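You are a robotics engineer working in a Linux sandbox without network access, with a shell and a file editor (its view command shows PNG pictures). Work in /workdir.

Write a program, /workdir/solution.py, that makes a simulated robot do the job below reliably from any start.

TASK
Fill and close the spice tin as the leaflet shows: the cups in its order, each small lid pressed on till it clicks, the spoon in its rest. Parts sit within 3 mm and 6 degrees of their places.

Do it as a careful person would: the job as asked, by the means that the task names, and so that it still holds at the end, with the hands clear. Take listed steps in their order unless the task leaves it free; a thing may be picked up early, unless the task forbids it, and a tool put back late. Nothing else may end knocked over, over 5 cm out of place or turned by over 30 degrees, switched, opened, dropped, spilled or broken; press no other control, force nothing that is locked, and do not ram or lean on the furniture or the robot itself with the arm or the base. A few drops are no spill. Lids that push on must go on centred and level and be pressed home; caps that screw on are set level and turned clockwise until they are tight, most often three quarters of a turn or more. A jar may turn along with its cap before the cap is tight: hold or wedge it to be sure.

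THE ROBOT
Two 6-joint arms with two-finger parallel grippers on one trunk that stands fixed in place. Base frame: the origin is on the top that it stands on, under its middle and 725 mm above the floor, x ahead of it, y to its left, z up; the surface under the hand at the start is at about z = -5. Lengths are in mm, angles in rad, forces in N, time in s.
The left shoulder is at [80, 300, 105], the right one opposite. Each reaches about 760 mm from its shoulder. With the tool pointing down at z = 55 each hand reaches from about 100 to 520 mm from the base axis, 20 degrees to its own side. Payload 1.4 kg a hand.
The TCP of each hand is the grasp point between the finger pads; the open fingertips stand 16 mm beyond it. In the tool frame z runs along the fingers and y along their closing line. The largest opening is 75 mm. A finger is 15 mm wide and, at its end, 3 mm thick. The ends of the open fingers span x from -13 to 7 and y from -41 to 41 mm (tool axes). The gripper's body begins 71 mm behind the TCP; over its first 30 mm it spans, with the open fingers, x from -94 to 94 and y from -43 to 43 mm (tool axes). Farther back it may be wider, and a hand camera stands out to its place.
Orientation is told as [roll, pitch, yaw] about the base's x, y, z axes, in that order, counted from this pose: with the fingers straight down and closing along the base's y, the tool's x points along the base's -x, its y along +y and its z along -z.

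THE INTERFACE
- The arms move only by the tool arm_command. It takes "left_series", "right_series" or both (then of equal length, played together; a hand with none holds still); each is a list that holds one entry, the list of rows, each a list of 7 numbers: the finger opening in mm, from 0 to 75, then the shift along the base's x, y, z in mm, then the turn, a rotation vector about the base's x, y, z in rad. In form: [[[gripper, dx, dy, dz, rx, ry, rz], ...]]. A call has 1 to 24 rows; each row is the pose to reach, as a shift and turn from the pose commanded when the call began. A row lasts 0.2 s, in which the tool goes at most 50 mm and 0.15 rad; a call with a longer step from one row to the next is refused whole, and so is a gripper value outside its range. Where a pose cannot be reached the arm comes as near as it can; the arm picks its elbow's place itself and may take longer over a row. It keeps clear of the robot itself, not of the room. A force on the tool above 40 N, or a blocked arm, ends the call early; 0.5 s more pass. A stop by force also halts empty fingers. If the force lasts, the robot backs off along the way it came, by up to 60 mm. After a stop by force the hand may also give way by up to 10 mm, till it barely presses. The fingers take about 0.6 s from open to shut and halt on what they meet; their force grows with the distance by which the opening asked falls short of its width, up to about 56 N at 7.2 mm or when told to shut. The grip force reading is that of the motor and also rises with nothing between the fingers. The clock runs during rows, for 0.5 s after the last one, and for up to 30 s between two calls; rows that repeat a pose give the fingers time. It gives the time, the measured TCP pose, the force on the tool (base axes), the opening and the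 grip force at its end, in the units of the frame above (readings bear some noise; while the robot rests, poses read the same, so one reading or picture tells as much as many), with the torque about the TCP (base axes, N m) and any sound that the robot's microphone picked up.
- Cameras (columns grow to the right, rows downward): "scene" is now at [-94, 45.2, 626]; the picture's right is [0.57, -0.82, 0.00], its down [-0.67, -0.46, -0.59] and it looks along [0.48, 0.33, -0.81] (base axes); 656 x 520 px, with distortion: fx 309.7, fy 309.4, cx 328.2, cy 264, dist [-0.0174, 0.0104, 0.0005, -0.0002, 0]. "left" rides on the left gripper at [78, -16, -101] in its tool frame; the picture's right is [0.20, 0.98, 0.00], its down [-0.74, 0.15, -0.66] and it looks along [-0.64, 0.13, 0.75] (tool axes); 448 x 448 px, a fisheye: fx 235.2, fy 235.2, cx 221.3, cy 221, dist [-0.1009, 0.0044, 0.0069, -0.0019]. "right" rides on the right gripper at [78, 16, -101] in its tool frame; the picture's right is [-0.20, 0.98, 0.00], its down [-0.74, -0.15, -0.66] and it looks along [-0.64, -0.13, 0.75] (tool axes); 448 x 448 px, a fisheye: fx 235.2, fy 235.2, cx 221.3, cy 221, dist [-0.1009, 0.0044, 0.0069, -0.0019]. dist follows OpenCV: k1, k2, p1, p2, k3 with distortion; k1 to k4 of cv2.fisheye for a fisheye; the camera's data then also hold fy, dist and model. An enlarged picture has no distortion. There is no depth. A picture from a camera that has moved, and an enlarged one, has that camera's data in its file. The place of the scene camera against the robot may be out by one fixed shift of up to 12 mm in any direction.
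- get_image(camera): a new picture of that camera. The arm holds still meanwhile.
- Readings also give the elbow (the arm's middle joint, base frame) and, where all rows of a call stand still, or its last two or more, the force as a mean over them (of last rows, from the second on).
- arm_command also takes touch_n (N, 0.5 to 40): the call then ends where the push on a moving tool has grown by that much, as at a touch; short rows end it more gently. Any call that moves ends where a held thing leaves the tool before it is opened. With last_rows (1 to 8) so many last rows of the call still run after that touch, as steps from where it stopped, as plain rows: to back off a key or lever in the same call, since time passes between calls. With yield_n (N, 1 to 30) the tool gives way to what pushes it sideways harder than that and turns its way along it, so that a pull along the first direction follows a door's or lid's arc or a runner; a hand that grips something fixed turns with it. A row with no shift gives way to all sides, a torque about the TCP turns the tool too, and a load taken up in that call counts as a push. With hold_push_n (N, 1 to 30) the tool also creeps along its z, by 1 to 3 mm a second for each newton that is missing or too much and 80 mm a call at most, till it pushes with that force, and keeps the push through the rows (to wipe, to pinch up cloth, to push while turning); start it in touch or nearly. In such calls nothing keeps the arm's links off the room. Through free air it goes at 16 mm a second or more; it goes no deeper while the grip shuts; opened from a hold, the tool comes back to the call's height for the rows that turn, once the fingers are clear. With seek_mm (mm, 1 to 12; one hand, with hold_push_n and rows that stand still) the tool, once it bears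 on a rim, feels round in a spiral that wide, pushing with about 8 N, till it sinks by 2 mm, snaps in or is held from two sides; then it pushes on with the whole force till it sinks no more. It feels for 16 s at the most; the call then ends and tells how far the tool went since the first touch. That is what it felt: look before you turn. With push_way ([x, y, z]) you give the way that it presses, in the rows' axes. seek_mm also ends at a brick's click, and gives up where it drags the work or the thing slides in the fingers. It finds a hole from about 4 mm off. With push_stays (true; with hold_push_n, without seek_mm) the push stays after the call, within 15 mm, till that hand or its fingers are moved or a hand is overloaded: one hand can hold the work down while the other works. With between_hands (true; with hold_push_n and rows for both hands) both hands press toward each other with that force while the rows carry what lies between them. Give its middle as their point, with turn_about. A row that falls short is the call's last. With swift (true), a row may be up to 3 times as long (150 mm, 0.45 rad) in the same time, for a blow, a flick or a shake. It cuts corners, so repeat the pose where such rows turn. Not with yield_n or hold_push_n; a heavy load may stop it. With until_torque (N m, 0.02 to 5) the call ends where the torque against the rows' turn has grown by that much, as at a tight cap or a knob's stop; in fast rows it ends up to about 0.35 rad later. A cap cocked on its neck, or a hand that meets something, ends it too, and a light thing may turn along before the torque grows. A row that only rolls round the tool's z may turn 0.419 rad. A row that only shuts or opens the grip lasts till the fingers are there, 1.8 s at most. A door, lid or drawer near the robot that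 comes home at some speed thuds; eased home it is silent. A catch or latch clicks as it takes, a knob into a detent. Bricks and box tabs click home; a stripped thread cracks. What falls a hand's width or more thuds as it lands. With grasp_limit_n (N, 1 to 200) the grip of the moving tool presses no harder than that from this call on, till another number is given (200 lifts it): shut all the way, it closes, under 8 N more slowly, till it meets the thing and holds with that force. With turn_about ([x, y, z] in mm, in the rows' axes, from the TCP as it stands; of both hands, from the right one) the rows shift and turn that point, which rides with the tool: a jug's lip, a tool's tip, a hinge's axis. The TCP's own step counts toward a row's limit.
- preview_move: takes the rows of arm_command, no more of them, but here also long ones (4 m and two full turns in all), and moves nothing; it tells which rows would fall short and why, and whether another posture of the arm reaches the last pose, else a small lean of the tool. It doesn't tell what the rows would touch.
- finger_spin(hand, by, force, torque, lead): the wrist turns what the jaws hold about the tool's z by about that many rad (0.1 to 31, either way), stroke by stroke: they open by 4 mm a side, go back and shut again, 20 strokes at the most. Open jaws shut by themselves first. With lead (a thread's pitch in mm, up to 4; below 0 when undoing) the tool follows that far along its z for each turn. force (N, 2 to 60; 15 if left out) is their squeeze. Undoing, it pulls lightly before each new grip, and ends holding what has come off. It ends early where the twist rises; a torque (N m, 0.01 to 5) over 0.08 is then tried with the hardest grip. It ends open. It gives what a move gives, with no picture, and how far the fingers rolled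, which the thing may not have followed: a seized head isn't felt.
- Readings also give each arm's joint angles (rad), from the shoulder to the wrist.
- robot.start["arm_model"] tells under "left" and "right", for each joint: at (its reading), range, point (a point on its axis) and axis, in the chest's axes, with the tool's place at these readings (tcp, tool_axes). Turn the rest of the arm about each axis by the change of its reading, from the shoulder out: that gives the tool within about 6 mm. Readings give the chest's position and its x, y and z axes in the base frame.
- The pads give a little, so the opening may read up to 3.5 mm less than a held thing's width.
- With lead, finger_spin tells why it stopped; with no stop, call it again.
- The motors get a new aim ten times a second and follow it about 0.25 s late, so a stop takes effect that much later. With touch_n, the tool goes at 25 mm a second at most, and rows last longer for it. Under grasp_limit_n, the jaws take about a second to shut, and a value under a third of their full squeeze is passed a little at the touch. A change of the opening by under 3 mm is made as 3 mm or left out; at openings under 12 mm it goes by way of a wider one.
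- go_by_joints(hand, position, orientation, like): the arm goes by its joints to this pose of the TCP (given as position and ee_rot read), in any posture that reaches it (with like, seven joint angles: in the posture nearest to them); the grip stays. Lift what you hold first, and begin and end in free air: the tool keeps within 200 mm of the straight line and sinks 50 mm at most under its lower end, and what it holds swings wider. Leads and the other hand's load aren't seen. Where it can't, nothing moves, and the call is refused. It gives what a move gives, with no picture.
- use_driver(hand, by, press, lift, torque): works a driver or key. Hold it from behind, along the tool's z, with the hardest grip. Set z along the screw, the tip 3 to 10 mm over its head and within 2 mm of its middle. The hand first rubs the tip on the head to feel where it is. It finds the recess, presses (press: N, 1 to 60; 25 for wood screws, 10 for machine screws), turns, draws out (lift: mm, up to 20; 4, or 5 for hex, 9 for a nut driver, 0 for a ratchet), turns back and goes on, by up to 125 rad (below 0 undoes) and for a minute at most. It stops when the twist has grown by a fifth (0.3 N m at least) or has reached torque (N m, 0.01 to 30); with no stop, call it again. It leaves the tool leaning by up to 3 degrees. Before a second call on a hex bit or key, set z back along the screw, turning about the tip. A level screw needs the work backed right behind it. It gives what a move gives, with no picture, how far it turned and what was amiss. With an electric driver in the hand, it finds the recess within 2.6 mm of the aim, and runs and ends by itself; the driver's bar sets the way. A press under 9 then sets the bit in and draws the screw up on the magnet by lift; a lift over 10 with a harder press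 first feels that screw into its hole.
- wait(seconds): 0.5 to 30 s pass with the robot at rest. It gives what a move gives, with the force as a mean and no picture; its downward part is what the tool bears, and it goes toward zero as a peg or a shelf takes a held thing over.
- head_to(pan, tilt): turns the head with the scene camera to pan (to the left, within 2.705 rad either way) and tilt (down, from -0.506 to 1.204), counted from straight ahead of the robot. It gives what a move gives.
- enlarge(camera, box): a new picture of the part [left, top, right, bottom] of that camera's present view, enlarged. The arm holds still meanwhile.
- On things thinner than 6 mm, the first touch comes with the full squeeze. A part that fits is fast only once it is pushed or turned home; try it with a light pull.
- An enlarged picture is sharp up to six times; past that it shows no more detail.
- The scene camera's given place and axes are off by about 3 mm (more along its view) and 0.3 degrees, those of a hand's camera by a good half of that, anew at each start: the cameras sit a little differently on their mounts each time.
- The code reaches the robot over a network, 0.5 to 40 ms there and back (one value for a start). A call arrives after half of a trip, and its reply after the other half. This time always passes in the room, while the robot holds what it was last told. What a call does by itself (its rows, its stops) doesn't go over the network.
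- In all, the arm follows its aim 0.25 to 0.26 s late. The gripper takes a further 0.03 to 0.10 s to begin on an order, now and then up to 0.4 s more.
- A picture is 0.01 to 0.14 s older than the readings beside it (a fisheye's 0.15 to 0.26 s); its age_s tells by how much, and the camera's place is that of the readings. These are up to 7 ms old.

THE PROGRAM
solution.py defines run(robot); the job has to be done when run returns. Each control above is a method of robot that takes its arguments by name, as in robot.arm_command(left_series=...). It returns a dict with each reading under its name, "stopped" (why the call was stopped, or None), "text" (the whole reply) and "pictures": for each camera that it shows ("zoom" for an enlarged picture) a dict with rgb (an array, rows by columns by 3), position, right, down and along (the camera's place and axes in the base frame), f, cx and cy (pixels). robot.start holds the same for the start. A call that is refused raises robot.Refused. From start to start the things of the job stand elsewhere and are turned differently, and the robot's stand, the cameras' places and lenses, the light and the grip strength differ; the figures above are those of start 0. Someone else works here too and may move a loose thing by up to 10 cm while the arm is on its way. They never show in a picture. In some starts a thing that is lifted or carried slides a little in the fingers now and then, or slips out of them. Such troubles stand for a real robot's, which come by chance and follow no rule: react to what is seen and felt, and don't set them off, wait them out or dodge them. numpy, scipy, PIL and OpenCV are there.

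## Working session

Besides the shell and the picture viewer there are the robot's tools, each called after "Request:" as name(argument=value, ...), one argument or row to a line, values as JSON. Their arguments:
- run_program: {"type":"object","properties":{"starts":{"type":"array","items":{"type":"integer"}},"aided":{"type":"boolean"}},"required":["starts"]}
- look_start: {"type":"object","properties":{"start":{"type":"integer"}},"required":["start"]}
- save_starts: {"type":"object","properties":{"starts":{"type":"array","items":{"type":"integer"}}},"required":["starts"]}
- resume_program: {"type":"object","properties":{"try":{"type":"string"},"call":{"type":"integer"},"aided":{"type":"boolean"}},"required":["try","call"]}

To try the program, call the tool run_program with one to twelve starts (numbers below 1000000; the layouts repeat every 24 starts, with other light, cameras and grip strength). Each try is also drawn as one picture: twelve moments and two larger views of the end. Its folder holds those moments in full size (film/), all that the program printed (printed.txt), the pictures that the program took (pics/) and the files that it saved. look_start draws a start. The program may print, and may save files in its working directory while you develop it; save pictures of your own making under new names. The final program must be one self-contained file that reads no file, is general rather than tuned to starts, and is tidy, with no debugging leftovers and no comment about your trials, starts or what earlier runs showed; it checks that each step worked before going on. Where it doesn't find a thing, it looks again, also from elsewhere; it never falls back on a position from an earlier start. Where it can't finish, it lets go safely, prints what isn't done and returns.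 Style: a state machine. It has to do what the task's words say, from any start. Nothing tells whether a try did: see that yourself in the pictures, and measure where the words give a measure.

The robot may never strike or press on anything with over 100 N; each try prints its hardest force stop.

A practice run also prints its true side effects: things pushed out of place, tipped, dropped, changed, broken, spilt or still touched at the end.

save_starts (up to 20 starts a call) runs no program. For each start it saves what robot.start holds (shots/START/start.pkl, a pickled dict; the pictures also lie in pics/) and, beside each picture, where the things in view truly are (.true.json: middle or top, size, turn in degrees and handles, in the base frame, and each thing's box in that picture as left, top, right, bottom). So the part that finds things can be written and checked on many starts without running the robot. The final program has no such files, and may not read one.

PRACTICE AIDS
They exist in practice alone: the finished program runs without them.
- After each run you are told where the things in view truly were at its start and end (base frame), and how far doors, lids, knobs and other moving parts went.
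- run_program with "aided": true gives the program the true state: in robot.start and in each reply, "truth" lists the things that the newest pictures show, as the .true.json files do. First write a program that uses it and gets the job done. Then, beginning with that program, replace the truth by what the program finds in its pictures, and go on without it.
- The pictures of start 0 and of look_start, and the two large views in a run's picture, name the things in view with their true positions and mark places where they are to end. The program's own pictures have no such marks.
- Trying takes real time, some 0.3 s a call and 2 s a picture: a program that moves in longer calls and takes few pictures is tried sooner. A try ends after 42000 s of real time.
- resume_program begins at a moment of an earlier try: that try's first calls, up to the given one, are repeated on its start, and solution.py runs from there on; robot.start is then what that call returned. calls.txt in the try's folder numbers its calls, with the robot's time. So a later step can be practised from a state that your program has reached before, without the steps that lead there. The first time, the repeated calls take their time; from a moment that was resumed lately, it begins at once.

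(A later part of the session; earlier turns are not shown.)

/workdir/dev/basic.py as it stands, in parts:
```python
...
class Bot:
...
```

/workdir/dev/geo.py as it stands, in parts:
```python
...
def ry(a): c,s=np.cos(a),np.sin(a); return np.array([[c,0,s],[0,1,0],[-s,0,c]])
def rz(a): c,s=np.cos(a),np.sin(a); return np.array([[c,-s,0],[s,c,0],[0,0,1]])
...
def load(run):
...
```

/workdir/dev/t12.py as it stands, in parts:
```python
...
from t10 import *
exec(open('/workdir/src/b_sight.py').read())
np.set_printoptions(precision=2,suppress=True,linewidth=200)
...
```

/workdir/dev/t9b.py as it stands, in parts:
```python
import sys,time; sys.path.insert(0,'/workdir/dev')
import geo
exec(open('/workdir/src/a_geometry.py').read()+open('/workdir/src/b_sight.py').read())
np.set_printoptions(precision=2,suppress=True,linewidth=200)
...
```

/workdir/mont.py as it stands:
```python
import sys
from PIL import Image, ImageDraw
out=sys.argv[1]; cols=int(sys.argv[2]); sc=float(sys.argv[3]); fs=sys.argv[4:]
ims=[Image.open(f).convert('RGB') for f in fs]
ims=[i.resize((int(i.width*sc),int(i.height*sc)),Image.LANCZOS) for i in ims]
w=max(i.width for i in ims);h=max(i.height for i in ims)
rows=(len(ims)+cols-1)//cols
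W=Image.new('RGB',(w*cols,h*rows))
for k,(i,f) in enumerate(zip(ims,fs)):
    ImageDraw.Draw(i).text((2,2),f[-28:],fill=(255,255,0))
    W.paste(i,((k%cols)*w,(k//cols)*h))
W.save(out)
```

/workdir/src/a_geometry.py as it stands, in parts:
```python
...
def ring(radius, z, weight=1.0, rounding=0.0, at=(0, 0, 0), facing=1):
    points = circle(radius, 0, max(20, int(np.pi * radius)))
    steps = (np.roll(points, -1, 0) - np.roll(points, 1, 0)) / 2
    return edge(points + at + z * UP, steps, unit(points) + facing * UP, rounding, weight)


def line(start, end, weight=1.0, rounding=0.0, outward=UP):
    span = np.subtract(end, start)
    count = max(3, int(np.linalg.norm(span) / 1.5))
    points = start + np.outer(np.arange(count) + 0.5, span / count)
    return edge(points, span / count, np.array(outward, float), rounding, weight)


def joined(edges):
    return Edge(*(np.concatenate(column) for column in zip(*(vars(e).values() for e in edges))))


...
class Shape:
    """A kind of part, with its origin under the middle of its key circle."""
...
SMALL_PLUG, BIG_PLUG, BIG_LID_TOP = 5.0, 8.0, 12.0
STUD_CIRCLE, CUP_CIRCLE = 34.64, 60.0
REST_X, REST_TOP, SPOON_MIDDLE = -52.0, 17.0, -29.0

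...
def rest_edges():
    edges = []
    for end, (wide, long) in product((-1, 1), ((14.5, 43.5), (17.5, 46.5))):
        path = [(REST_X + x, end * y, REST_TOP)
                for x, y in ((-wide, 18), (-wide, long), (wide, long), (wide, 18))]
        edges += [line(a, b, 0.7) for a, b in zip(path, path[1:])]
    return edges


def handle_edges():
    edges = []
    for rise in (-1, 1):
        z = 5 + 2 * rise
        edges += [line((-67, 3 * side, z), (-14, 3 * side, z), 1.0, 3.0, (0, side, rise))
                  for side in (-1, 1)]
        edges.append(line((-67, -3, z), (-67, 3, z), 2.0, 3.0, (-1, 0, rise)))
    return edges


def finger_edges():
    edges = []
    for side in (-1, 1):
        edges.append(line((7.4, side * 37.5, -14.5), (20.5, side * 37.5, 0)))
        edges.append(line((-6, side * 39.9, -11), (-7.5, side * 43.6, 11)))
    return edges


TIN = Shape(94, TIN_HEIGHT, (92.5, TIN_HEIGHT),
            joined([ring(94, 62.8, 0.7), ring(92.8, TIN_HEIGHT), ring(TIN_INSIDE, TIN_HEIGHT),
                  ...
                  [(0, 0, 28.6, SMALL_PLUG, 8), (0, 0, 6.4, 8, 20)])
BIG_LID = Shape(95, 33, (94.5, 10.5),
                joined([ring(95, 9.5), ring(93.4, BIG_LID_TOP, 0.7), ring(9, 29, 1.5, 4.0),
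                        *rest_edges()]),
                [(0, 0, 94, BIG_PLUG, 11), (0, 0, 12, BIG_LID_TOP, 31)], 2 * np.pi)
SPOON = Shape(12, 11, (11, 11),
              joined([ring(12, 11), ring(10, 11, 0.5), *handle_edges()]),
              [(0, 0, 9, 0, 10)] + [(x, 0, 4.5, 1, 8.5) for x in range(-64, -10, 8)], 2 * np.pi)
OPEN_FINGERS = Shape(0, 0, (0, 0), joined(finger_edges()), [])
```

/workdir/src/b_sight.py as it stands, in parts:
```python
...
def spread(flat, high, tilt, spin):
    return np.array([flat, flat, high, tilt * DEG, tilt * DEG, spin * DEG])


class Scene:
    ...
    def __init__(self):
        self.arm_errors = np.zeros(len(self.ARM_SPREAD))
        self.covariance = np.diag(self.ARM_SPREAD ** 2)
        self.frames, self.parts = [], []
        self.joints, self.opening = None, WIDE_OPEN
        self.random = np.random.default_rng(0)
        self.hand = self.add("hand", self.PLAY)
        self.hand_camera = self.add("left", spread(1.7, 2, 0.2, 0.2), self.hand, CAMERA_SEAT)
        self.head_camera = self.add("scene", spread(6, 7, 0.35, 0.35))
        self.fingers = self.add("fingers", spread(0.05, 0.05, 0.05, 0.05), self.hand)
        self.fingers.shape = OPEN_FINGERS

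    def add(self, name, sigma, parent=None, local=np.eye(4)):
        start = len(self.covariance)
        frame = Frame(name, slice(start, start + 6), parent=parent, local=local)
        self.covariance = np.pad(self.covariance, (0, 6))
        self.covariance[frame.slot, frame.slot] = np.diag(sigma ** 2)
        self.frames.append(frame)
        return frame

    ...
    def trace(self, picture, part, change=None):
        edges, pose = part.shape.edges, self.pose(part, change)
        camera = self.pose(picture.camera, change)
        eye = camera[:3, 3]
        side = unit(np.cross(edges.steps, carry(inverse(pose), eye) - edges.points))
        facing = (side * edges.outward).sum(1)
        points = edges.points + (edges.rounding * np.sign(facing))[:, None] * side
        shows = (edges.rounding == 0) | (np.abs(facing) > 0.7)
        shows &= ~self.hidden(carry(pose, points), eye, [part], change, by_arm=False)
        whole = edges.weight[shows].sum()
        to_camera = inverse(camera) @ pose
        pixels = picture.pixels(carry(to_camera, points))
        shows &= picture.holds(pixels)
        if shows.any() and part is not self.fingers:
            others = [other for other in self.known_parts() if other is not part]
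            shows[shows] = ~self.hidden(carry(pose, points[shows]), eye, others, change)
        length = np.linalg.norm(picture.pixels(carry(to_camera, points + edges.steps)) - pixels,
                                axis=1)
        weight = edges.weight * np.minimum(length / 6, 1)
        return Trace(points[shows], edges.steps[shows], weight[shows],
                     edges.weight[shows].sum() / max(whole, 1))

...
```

```bash
cd /workdir && python3 - <<'E'
s=open('src/a_geometry.py').read()
s=s.replace("REST_X, REST_TOP, SPOON_MIDDLE = -52.0, 17.0, -29.0","REST_X, REST_TOP, SPOON_MIDDLE = -52.0, 16.0, -29.0").replace("((14.5, 43.5), (17.5, 46.5))","((14.9, 44.3), (17.2, 46.6))")
s=s.replace("""        z = 5 + 2 * rise
        edges += [line((-67, 3 * side, z), (-14, 3 * side, z), 1.0, 3.0, (0, side, rise))
                  for side in (-1, 1)]
        edges.append(line((-67, -3, z), (-67, 3, z), 2.0, 3.0, (-1, 0, rise)))""","""        z = 5.6 + 3.8 * rise
        edges += [line((-67, 3.5 * side, z), (-14, 3.5 * side, z), 1.0, 2.0, (0, side, rise))
                  for side in (-1, 1)]
        edges.append(line((-68, -3, z), (-68, 3, z), 2.0, 2.0, (-1, 0, rise)))""")
a=s.index("def finger_edges"); b=s.index("TIN = Shape"); s=s[:a]+s[b:]
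s=s.replace("OPEN_FINGERS = Shape(0, 0, (0, 0), joined(finger_edges()), [])\n","")
s=s.replace("ring(9, 29, 1.5, 4.0)","ring(11.8, 32, 1.5, 2.0)").replace("ring(93.4, BIG","ring(93.3, BIG").replace("Shape(95, 33,","Shape(95, 34,").replace("(0, 0, 12, BIG_LID_TOP, 31)","(0, 0, 13, 18, 33)")
s=s.replace("(x, 0, 4.5, 1, 8.5)","(x, 0, 4.5, 1, 10)")
open('src/a_geometry.py','w').write(s)
s=open('src/b_sight.py').read()
s=s.replace("""        self.fingers = self.add("fingers", spread(0.05, 0.05, 0.05, 0.05), self.hand)
        self.fingers.shape = OPEN_FINGERS
""","").replace("if shows.any() and part is not self.fingers:","if shows.any():")
open('src/b_sight.py','w').write(s)
E
cat > solution.py <<'E'
import sys; sys.path.insert(0,'/workdir/dev')
from basic import *
def run(robot):
    sys.stdout=open('out.txt','w')
    b=Bot(robot); texts={}
    for z in (27,45):
      for lean in (0,10,20,30):
        for yaw in (-90,-60,-30,0,30,60,90):
            lo,hi=60,260
            for _ in range(5):
                r=(lo+hi)/2
                d=np.array([60+r,300,z])-b.p['left']; v=Rot.from_matrix(rz(np.radians(yaw))@ry(-np.radians(lean))@b.R['left'].T).as_rotvec()
                t=robot.preview_move(left_series=[[[60.,*map(float,d),*map(float,v)]]])['text']
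                import re; texts[re.sub(r'[-\d.]+','#',t)]=(t,z,lean,yaw,r)
                if 'short' in t or 'not' in t: lo=r
                else: hi=r
            print(round(hi),end=' ')
        print('z',z,'lean',lean)
    for t in texts.values(): print(t)
    sys.stdout.flush()
E
grep -n head runs/005_start0/calls.txt | cut -c1-150; python3 mont.py pics/a.png 4 0.62 shots/*/pics/000_scene.png
```

```text
(no output)
```

Request:
run_program(
  starts=[0],
  aided=true,
)

```text
start 0: the program ran to its end; ended at 0 s after 280 calls; force stops 0; side effects: none; picture: runs/007_start0/film.png
truly, at the start (base frame, mm): round spice tin middle [268.0, 364.0, 36.0], turned -91.0 degrees; salt cup middle [182.0, 687.0, 21.0], turned -91.0 degrees; turmeric cup middle [180.0, 603.0, 21.0], turned -91.0 degrees; chilli cup middle [184.0, 771.0, 21.0], turned -91.0 degrees; mustard cup middle [178.0, 519.0, 21.0], turned -91.0 degrees; fennel cup middle [268.0, 685.0, 21.0], turned -91.0 degrees; cumin cup middle [264.0, 517.0, 21.0], turned -91.0 degrees; rock salt cup middle [266.0, 601.0, 21.0], turned -91.0 degrees; big tin lid middle [368.0, 62.0, 21.0], turned -91.0 degrees; spice spoon middle [287.0, 769.0, 10.0], turned -1.0 degrees; small cup lid middle [167.0, 216.0, 15.0], turned -91.0 degrees; small cup lid middle [237.0, 215.0, 15.0], turned -91.0 degrees; small cup lid middle [165.0, 132.0, 15.0], turned -91.0 degrees; small cup lid middle [235.0, 131.0, 15.0], turned -91.0 degrees; small cup lid middle [164.0, 48.0, 15.0], turned -91.0 degrees; small cup lid middle [234.0, 47.0, 15.0], turned -91.0 degrees
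truly, at the end (base frame, mm): round spice tin middle [268.0, 364.0, 36.0], turned -91.0 degrees; salt cup middle [182.0, 687.0, 21.0], turned -91.0 degrees; turmeric cup middle [180.0, 603.0, 21.0], turned -91.0 degrees; chilli cup middle [184.0, 771.0, 21.0], turned -91.0 degrees; mustard cup middle [178.0, 519.0, 21.0], turned -91.0 degrees; fennel cup middle [268.0, 685.0, 21.0], turned -91.0 degrees; cumin cup middle [264.0, 517.0, 21.0], turned -91.0 degrees; rock salt cup middle [266.0, 601.0, 21.0], turned -91.0 degrees; big tin lid middle [368.0, 62.0, 21.0], turned -91.0 degrees; spice spoon middle [287.0, 769.0, 10.0], turned -1.0 degrees; small cup lid middle [167.0, 216.0, 15.0], turned -91.0 degrees; small cup lid middle [237.0, 215.0, 15.0], turned -91.0 degrees; small cup lid middle [165.0, 132.0, 15.0], turned -91.0 degrees; small cup lid middle [235.0, 131.0, 15.0], turned -91.0 degrees; small cup lid middle [164.0, 48.0, 15.0], turned -91.0 degrees; small cup lid middle [234.0, 47.0, 15.0], turned -91.0 degrees
```

View /workdir/pics/a.png

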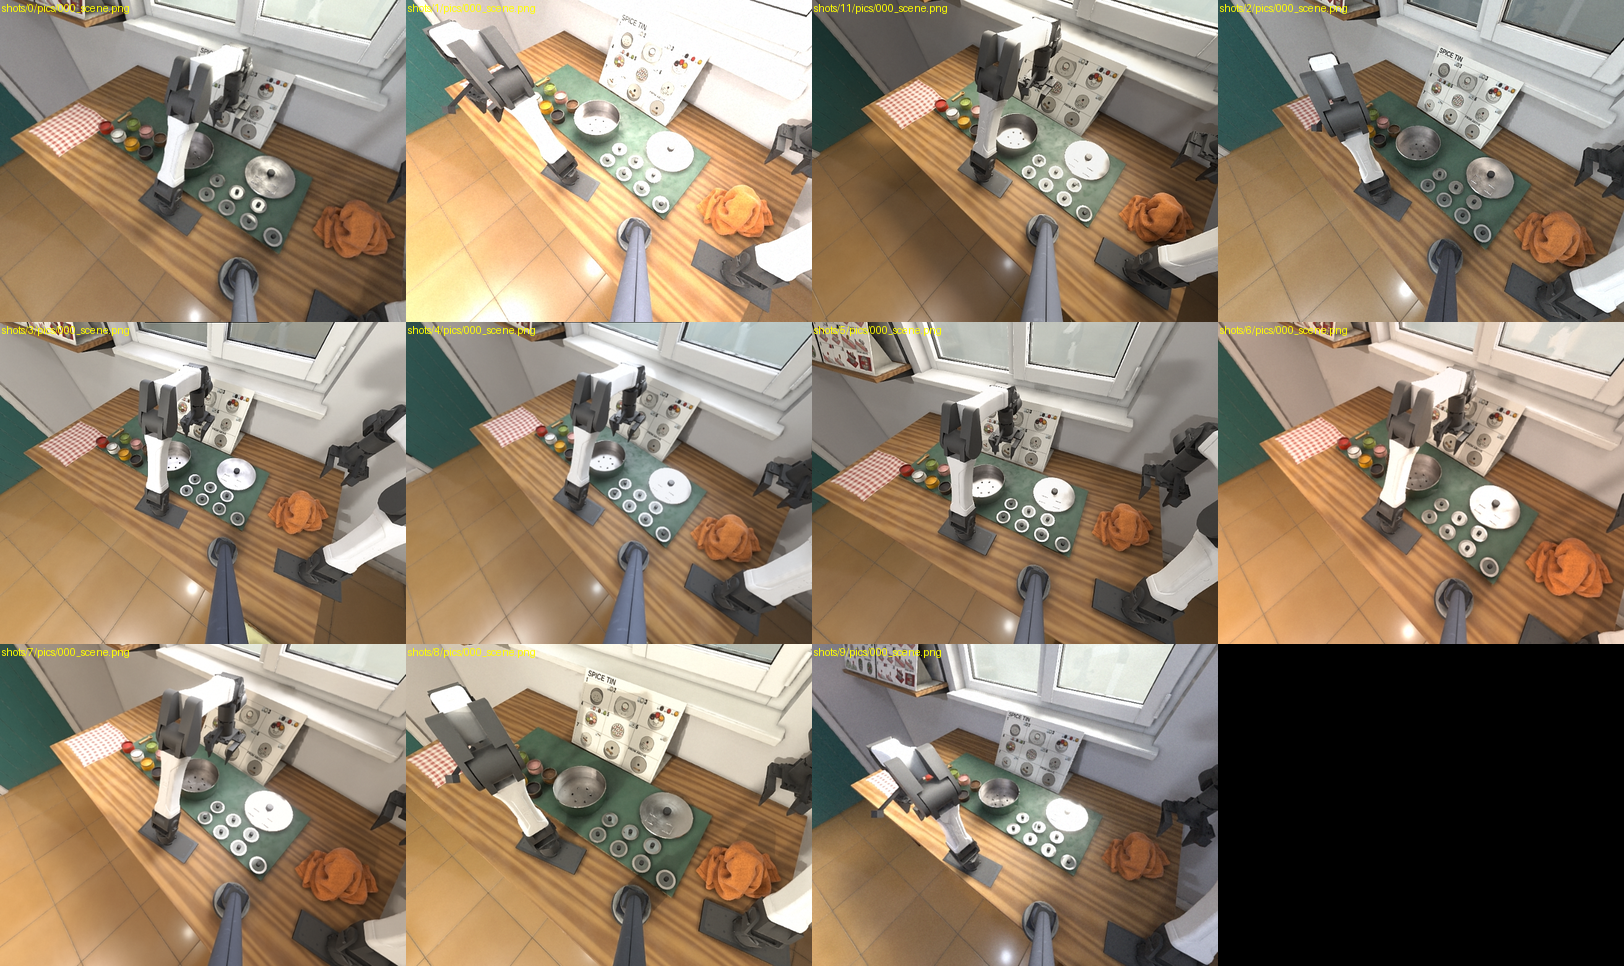

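```bash
cd /workdir && cat runs/007_start0/out.txt | cut -c1-400; python3 - <<'E'
import pickle,glob
for f in sorted(glob.glob('shots/*/start.pkl')):
    s=pickle.load(open(f,'rb')); p=s['pictures']['scene']; print(f,s['head pan, tilt'],p['position'],p['f'],p['rgb'].shape,s['pictures']['left']['f'],s['pictures']['left']['cx'],s['left_position'],s['left_ee_rot'])
E
```

```text
129 116 154 160 85 116 129 z 27 lean 0
129 129 166 185 116 129 135 z 27 lean 10
135 135 179 204 122 135 135 z 27 lean 20
129 135 179 210 116 141 129 z 27 lean 30
129 122 148 154 85 116 129 z 45 lean 0
135 129 160 179 98 129 135 z 45 lean 10
135 135 172 198 116 135 135 z 45 lean 20
129 141 185 210 116 141 129 z 45 lean 30
('every row is in reach', 45, 30, 90, 128.75)
("left hand would fall short: row 1 (row 1: the arm would meet the robot's body; short by 8.0 mm and 0.052 rad; no clear posture reaches the last pose from here; it does with the tool turned by [-0.192, 0.157, 0.087] rad about the base axes)", 45, 30, 90, 122.5)
("left hand would fall short: row 1 (row 1: the arm would meet the robot's body; short by 3.0 mm and 0.0 rad; another posture of the arm reaches the last pose)", 45, 20, 30, 110.0)
shots/0/start.pkl [0.6, 0.944] [-94.   45.2 626. ] 309.7 (520, 656, 3) 235.2 221.3 [399.5, 297.8, 115.3] [-0.004, -0.005, 0.002]
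shots/1/start.pkl [0.539, 1.084] [-100.1   35.8  615.5] 286.7 (520, 656, 3) 235.2 221.3 [86.1, 642.4, 132.4] [0.007, 0.005, 0.002]
shots/11/start.pkl [0.585, 1.098] [-102.7   37.9  614.6] 269.8 (520, 656, 3) 235.2 221.3 [398.4, 297.9, 124.5] [-0.004, -0.003, 0.002]
shots/2/start.pkl [0.56, 0.979] [-94.3  41.2 623.3] 280.8 (520, 656, 3) 235.2 221.3 [158.3, 539.5, 126.2] [0.007, 0.006, 0.002]
shots/3/start.pkl [0.415, 1.03] [-92.2  29.8 619.5] 250.1 (520, 656, 3) 235.2 221.3 [398.9, 297.7, 124.1] [-0.003, -0.003, 0.002]
shots/4/start.pkl [0.585, 1.042] [-99.1  40.3 618.5] 257.8 (520, 656, 3) 235.2 221.3 [398.9, 297.8, 114.3] [-0.003, -0.005, 0.0]
shots/5/start.pkl [0.417, 0.922] [-85.3  33.1 627.9] 267.4 (520, 656, 3) 235.2 221.3 [397.4, 298.0, 131.5] [-0.002, 0.002, 0.002]
shots/6/start.pkl [0.658, 0.951] [-97.1  48.7 625.4] 299.9 (520, 656, 3) 235.2 221.3 [398.9, 297.5, 128.3] [-0.004, -0.003, 0.002]
shots/7/start.pkl [0.588, 1.004] [-96.9  42.1 621.4] 295.2 (520, 656, 3) 235.2 221.3 [399.0, 297.7, 126.9] [-0.004, -0.004, 0.002]
shots/8/start.pkl [0.405, 1.011] [-90.8  29.6 620.8] 328.1 (520, 656, 3) 235.2 221.3 [158.6, 540.0, 131.4] [0.009, 0.003, 0.004]
shots/9/start.pkl [0.476, 0.885] [-85.4  38.5 630.9] 280.0 (520, 656, 3) 235.2 221.3 [84.4, 551.8, 133.1] [0.007, 0.005, 0.004]
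```

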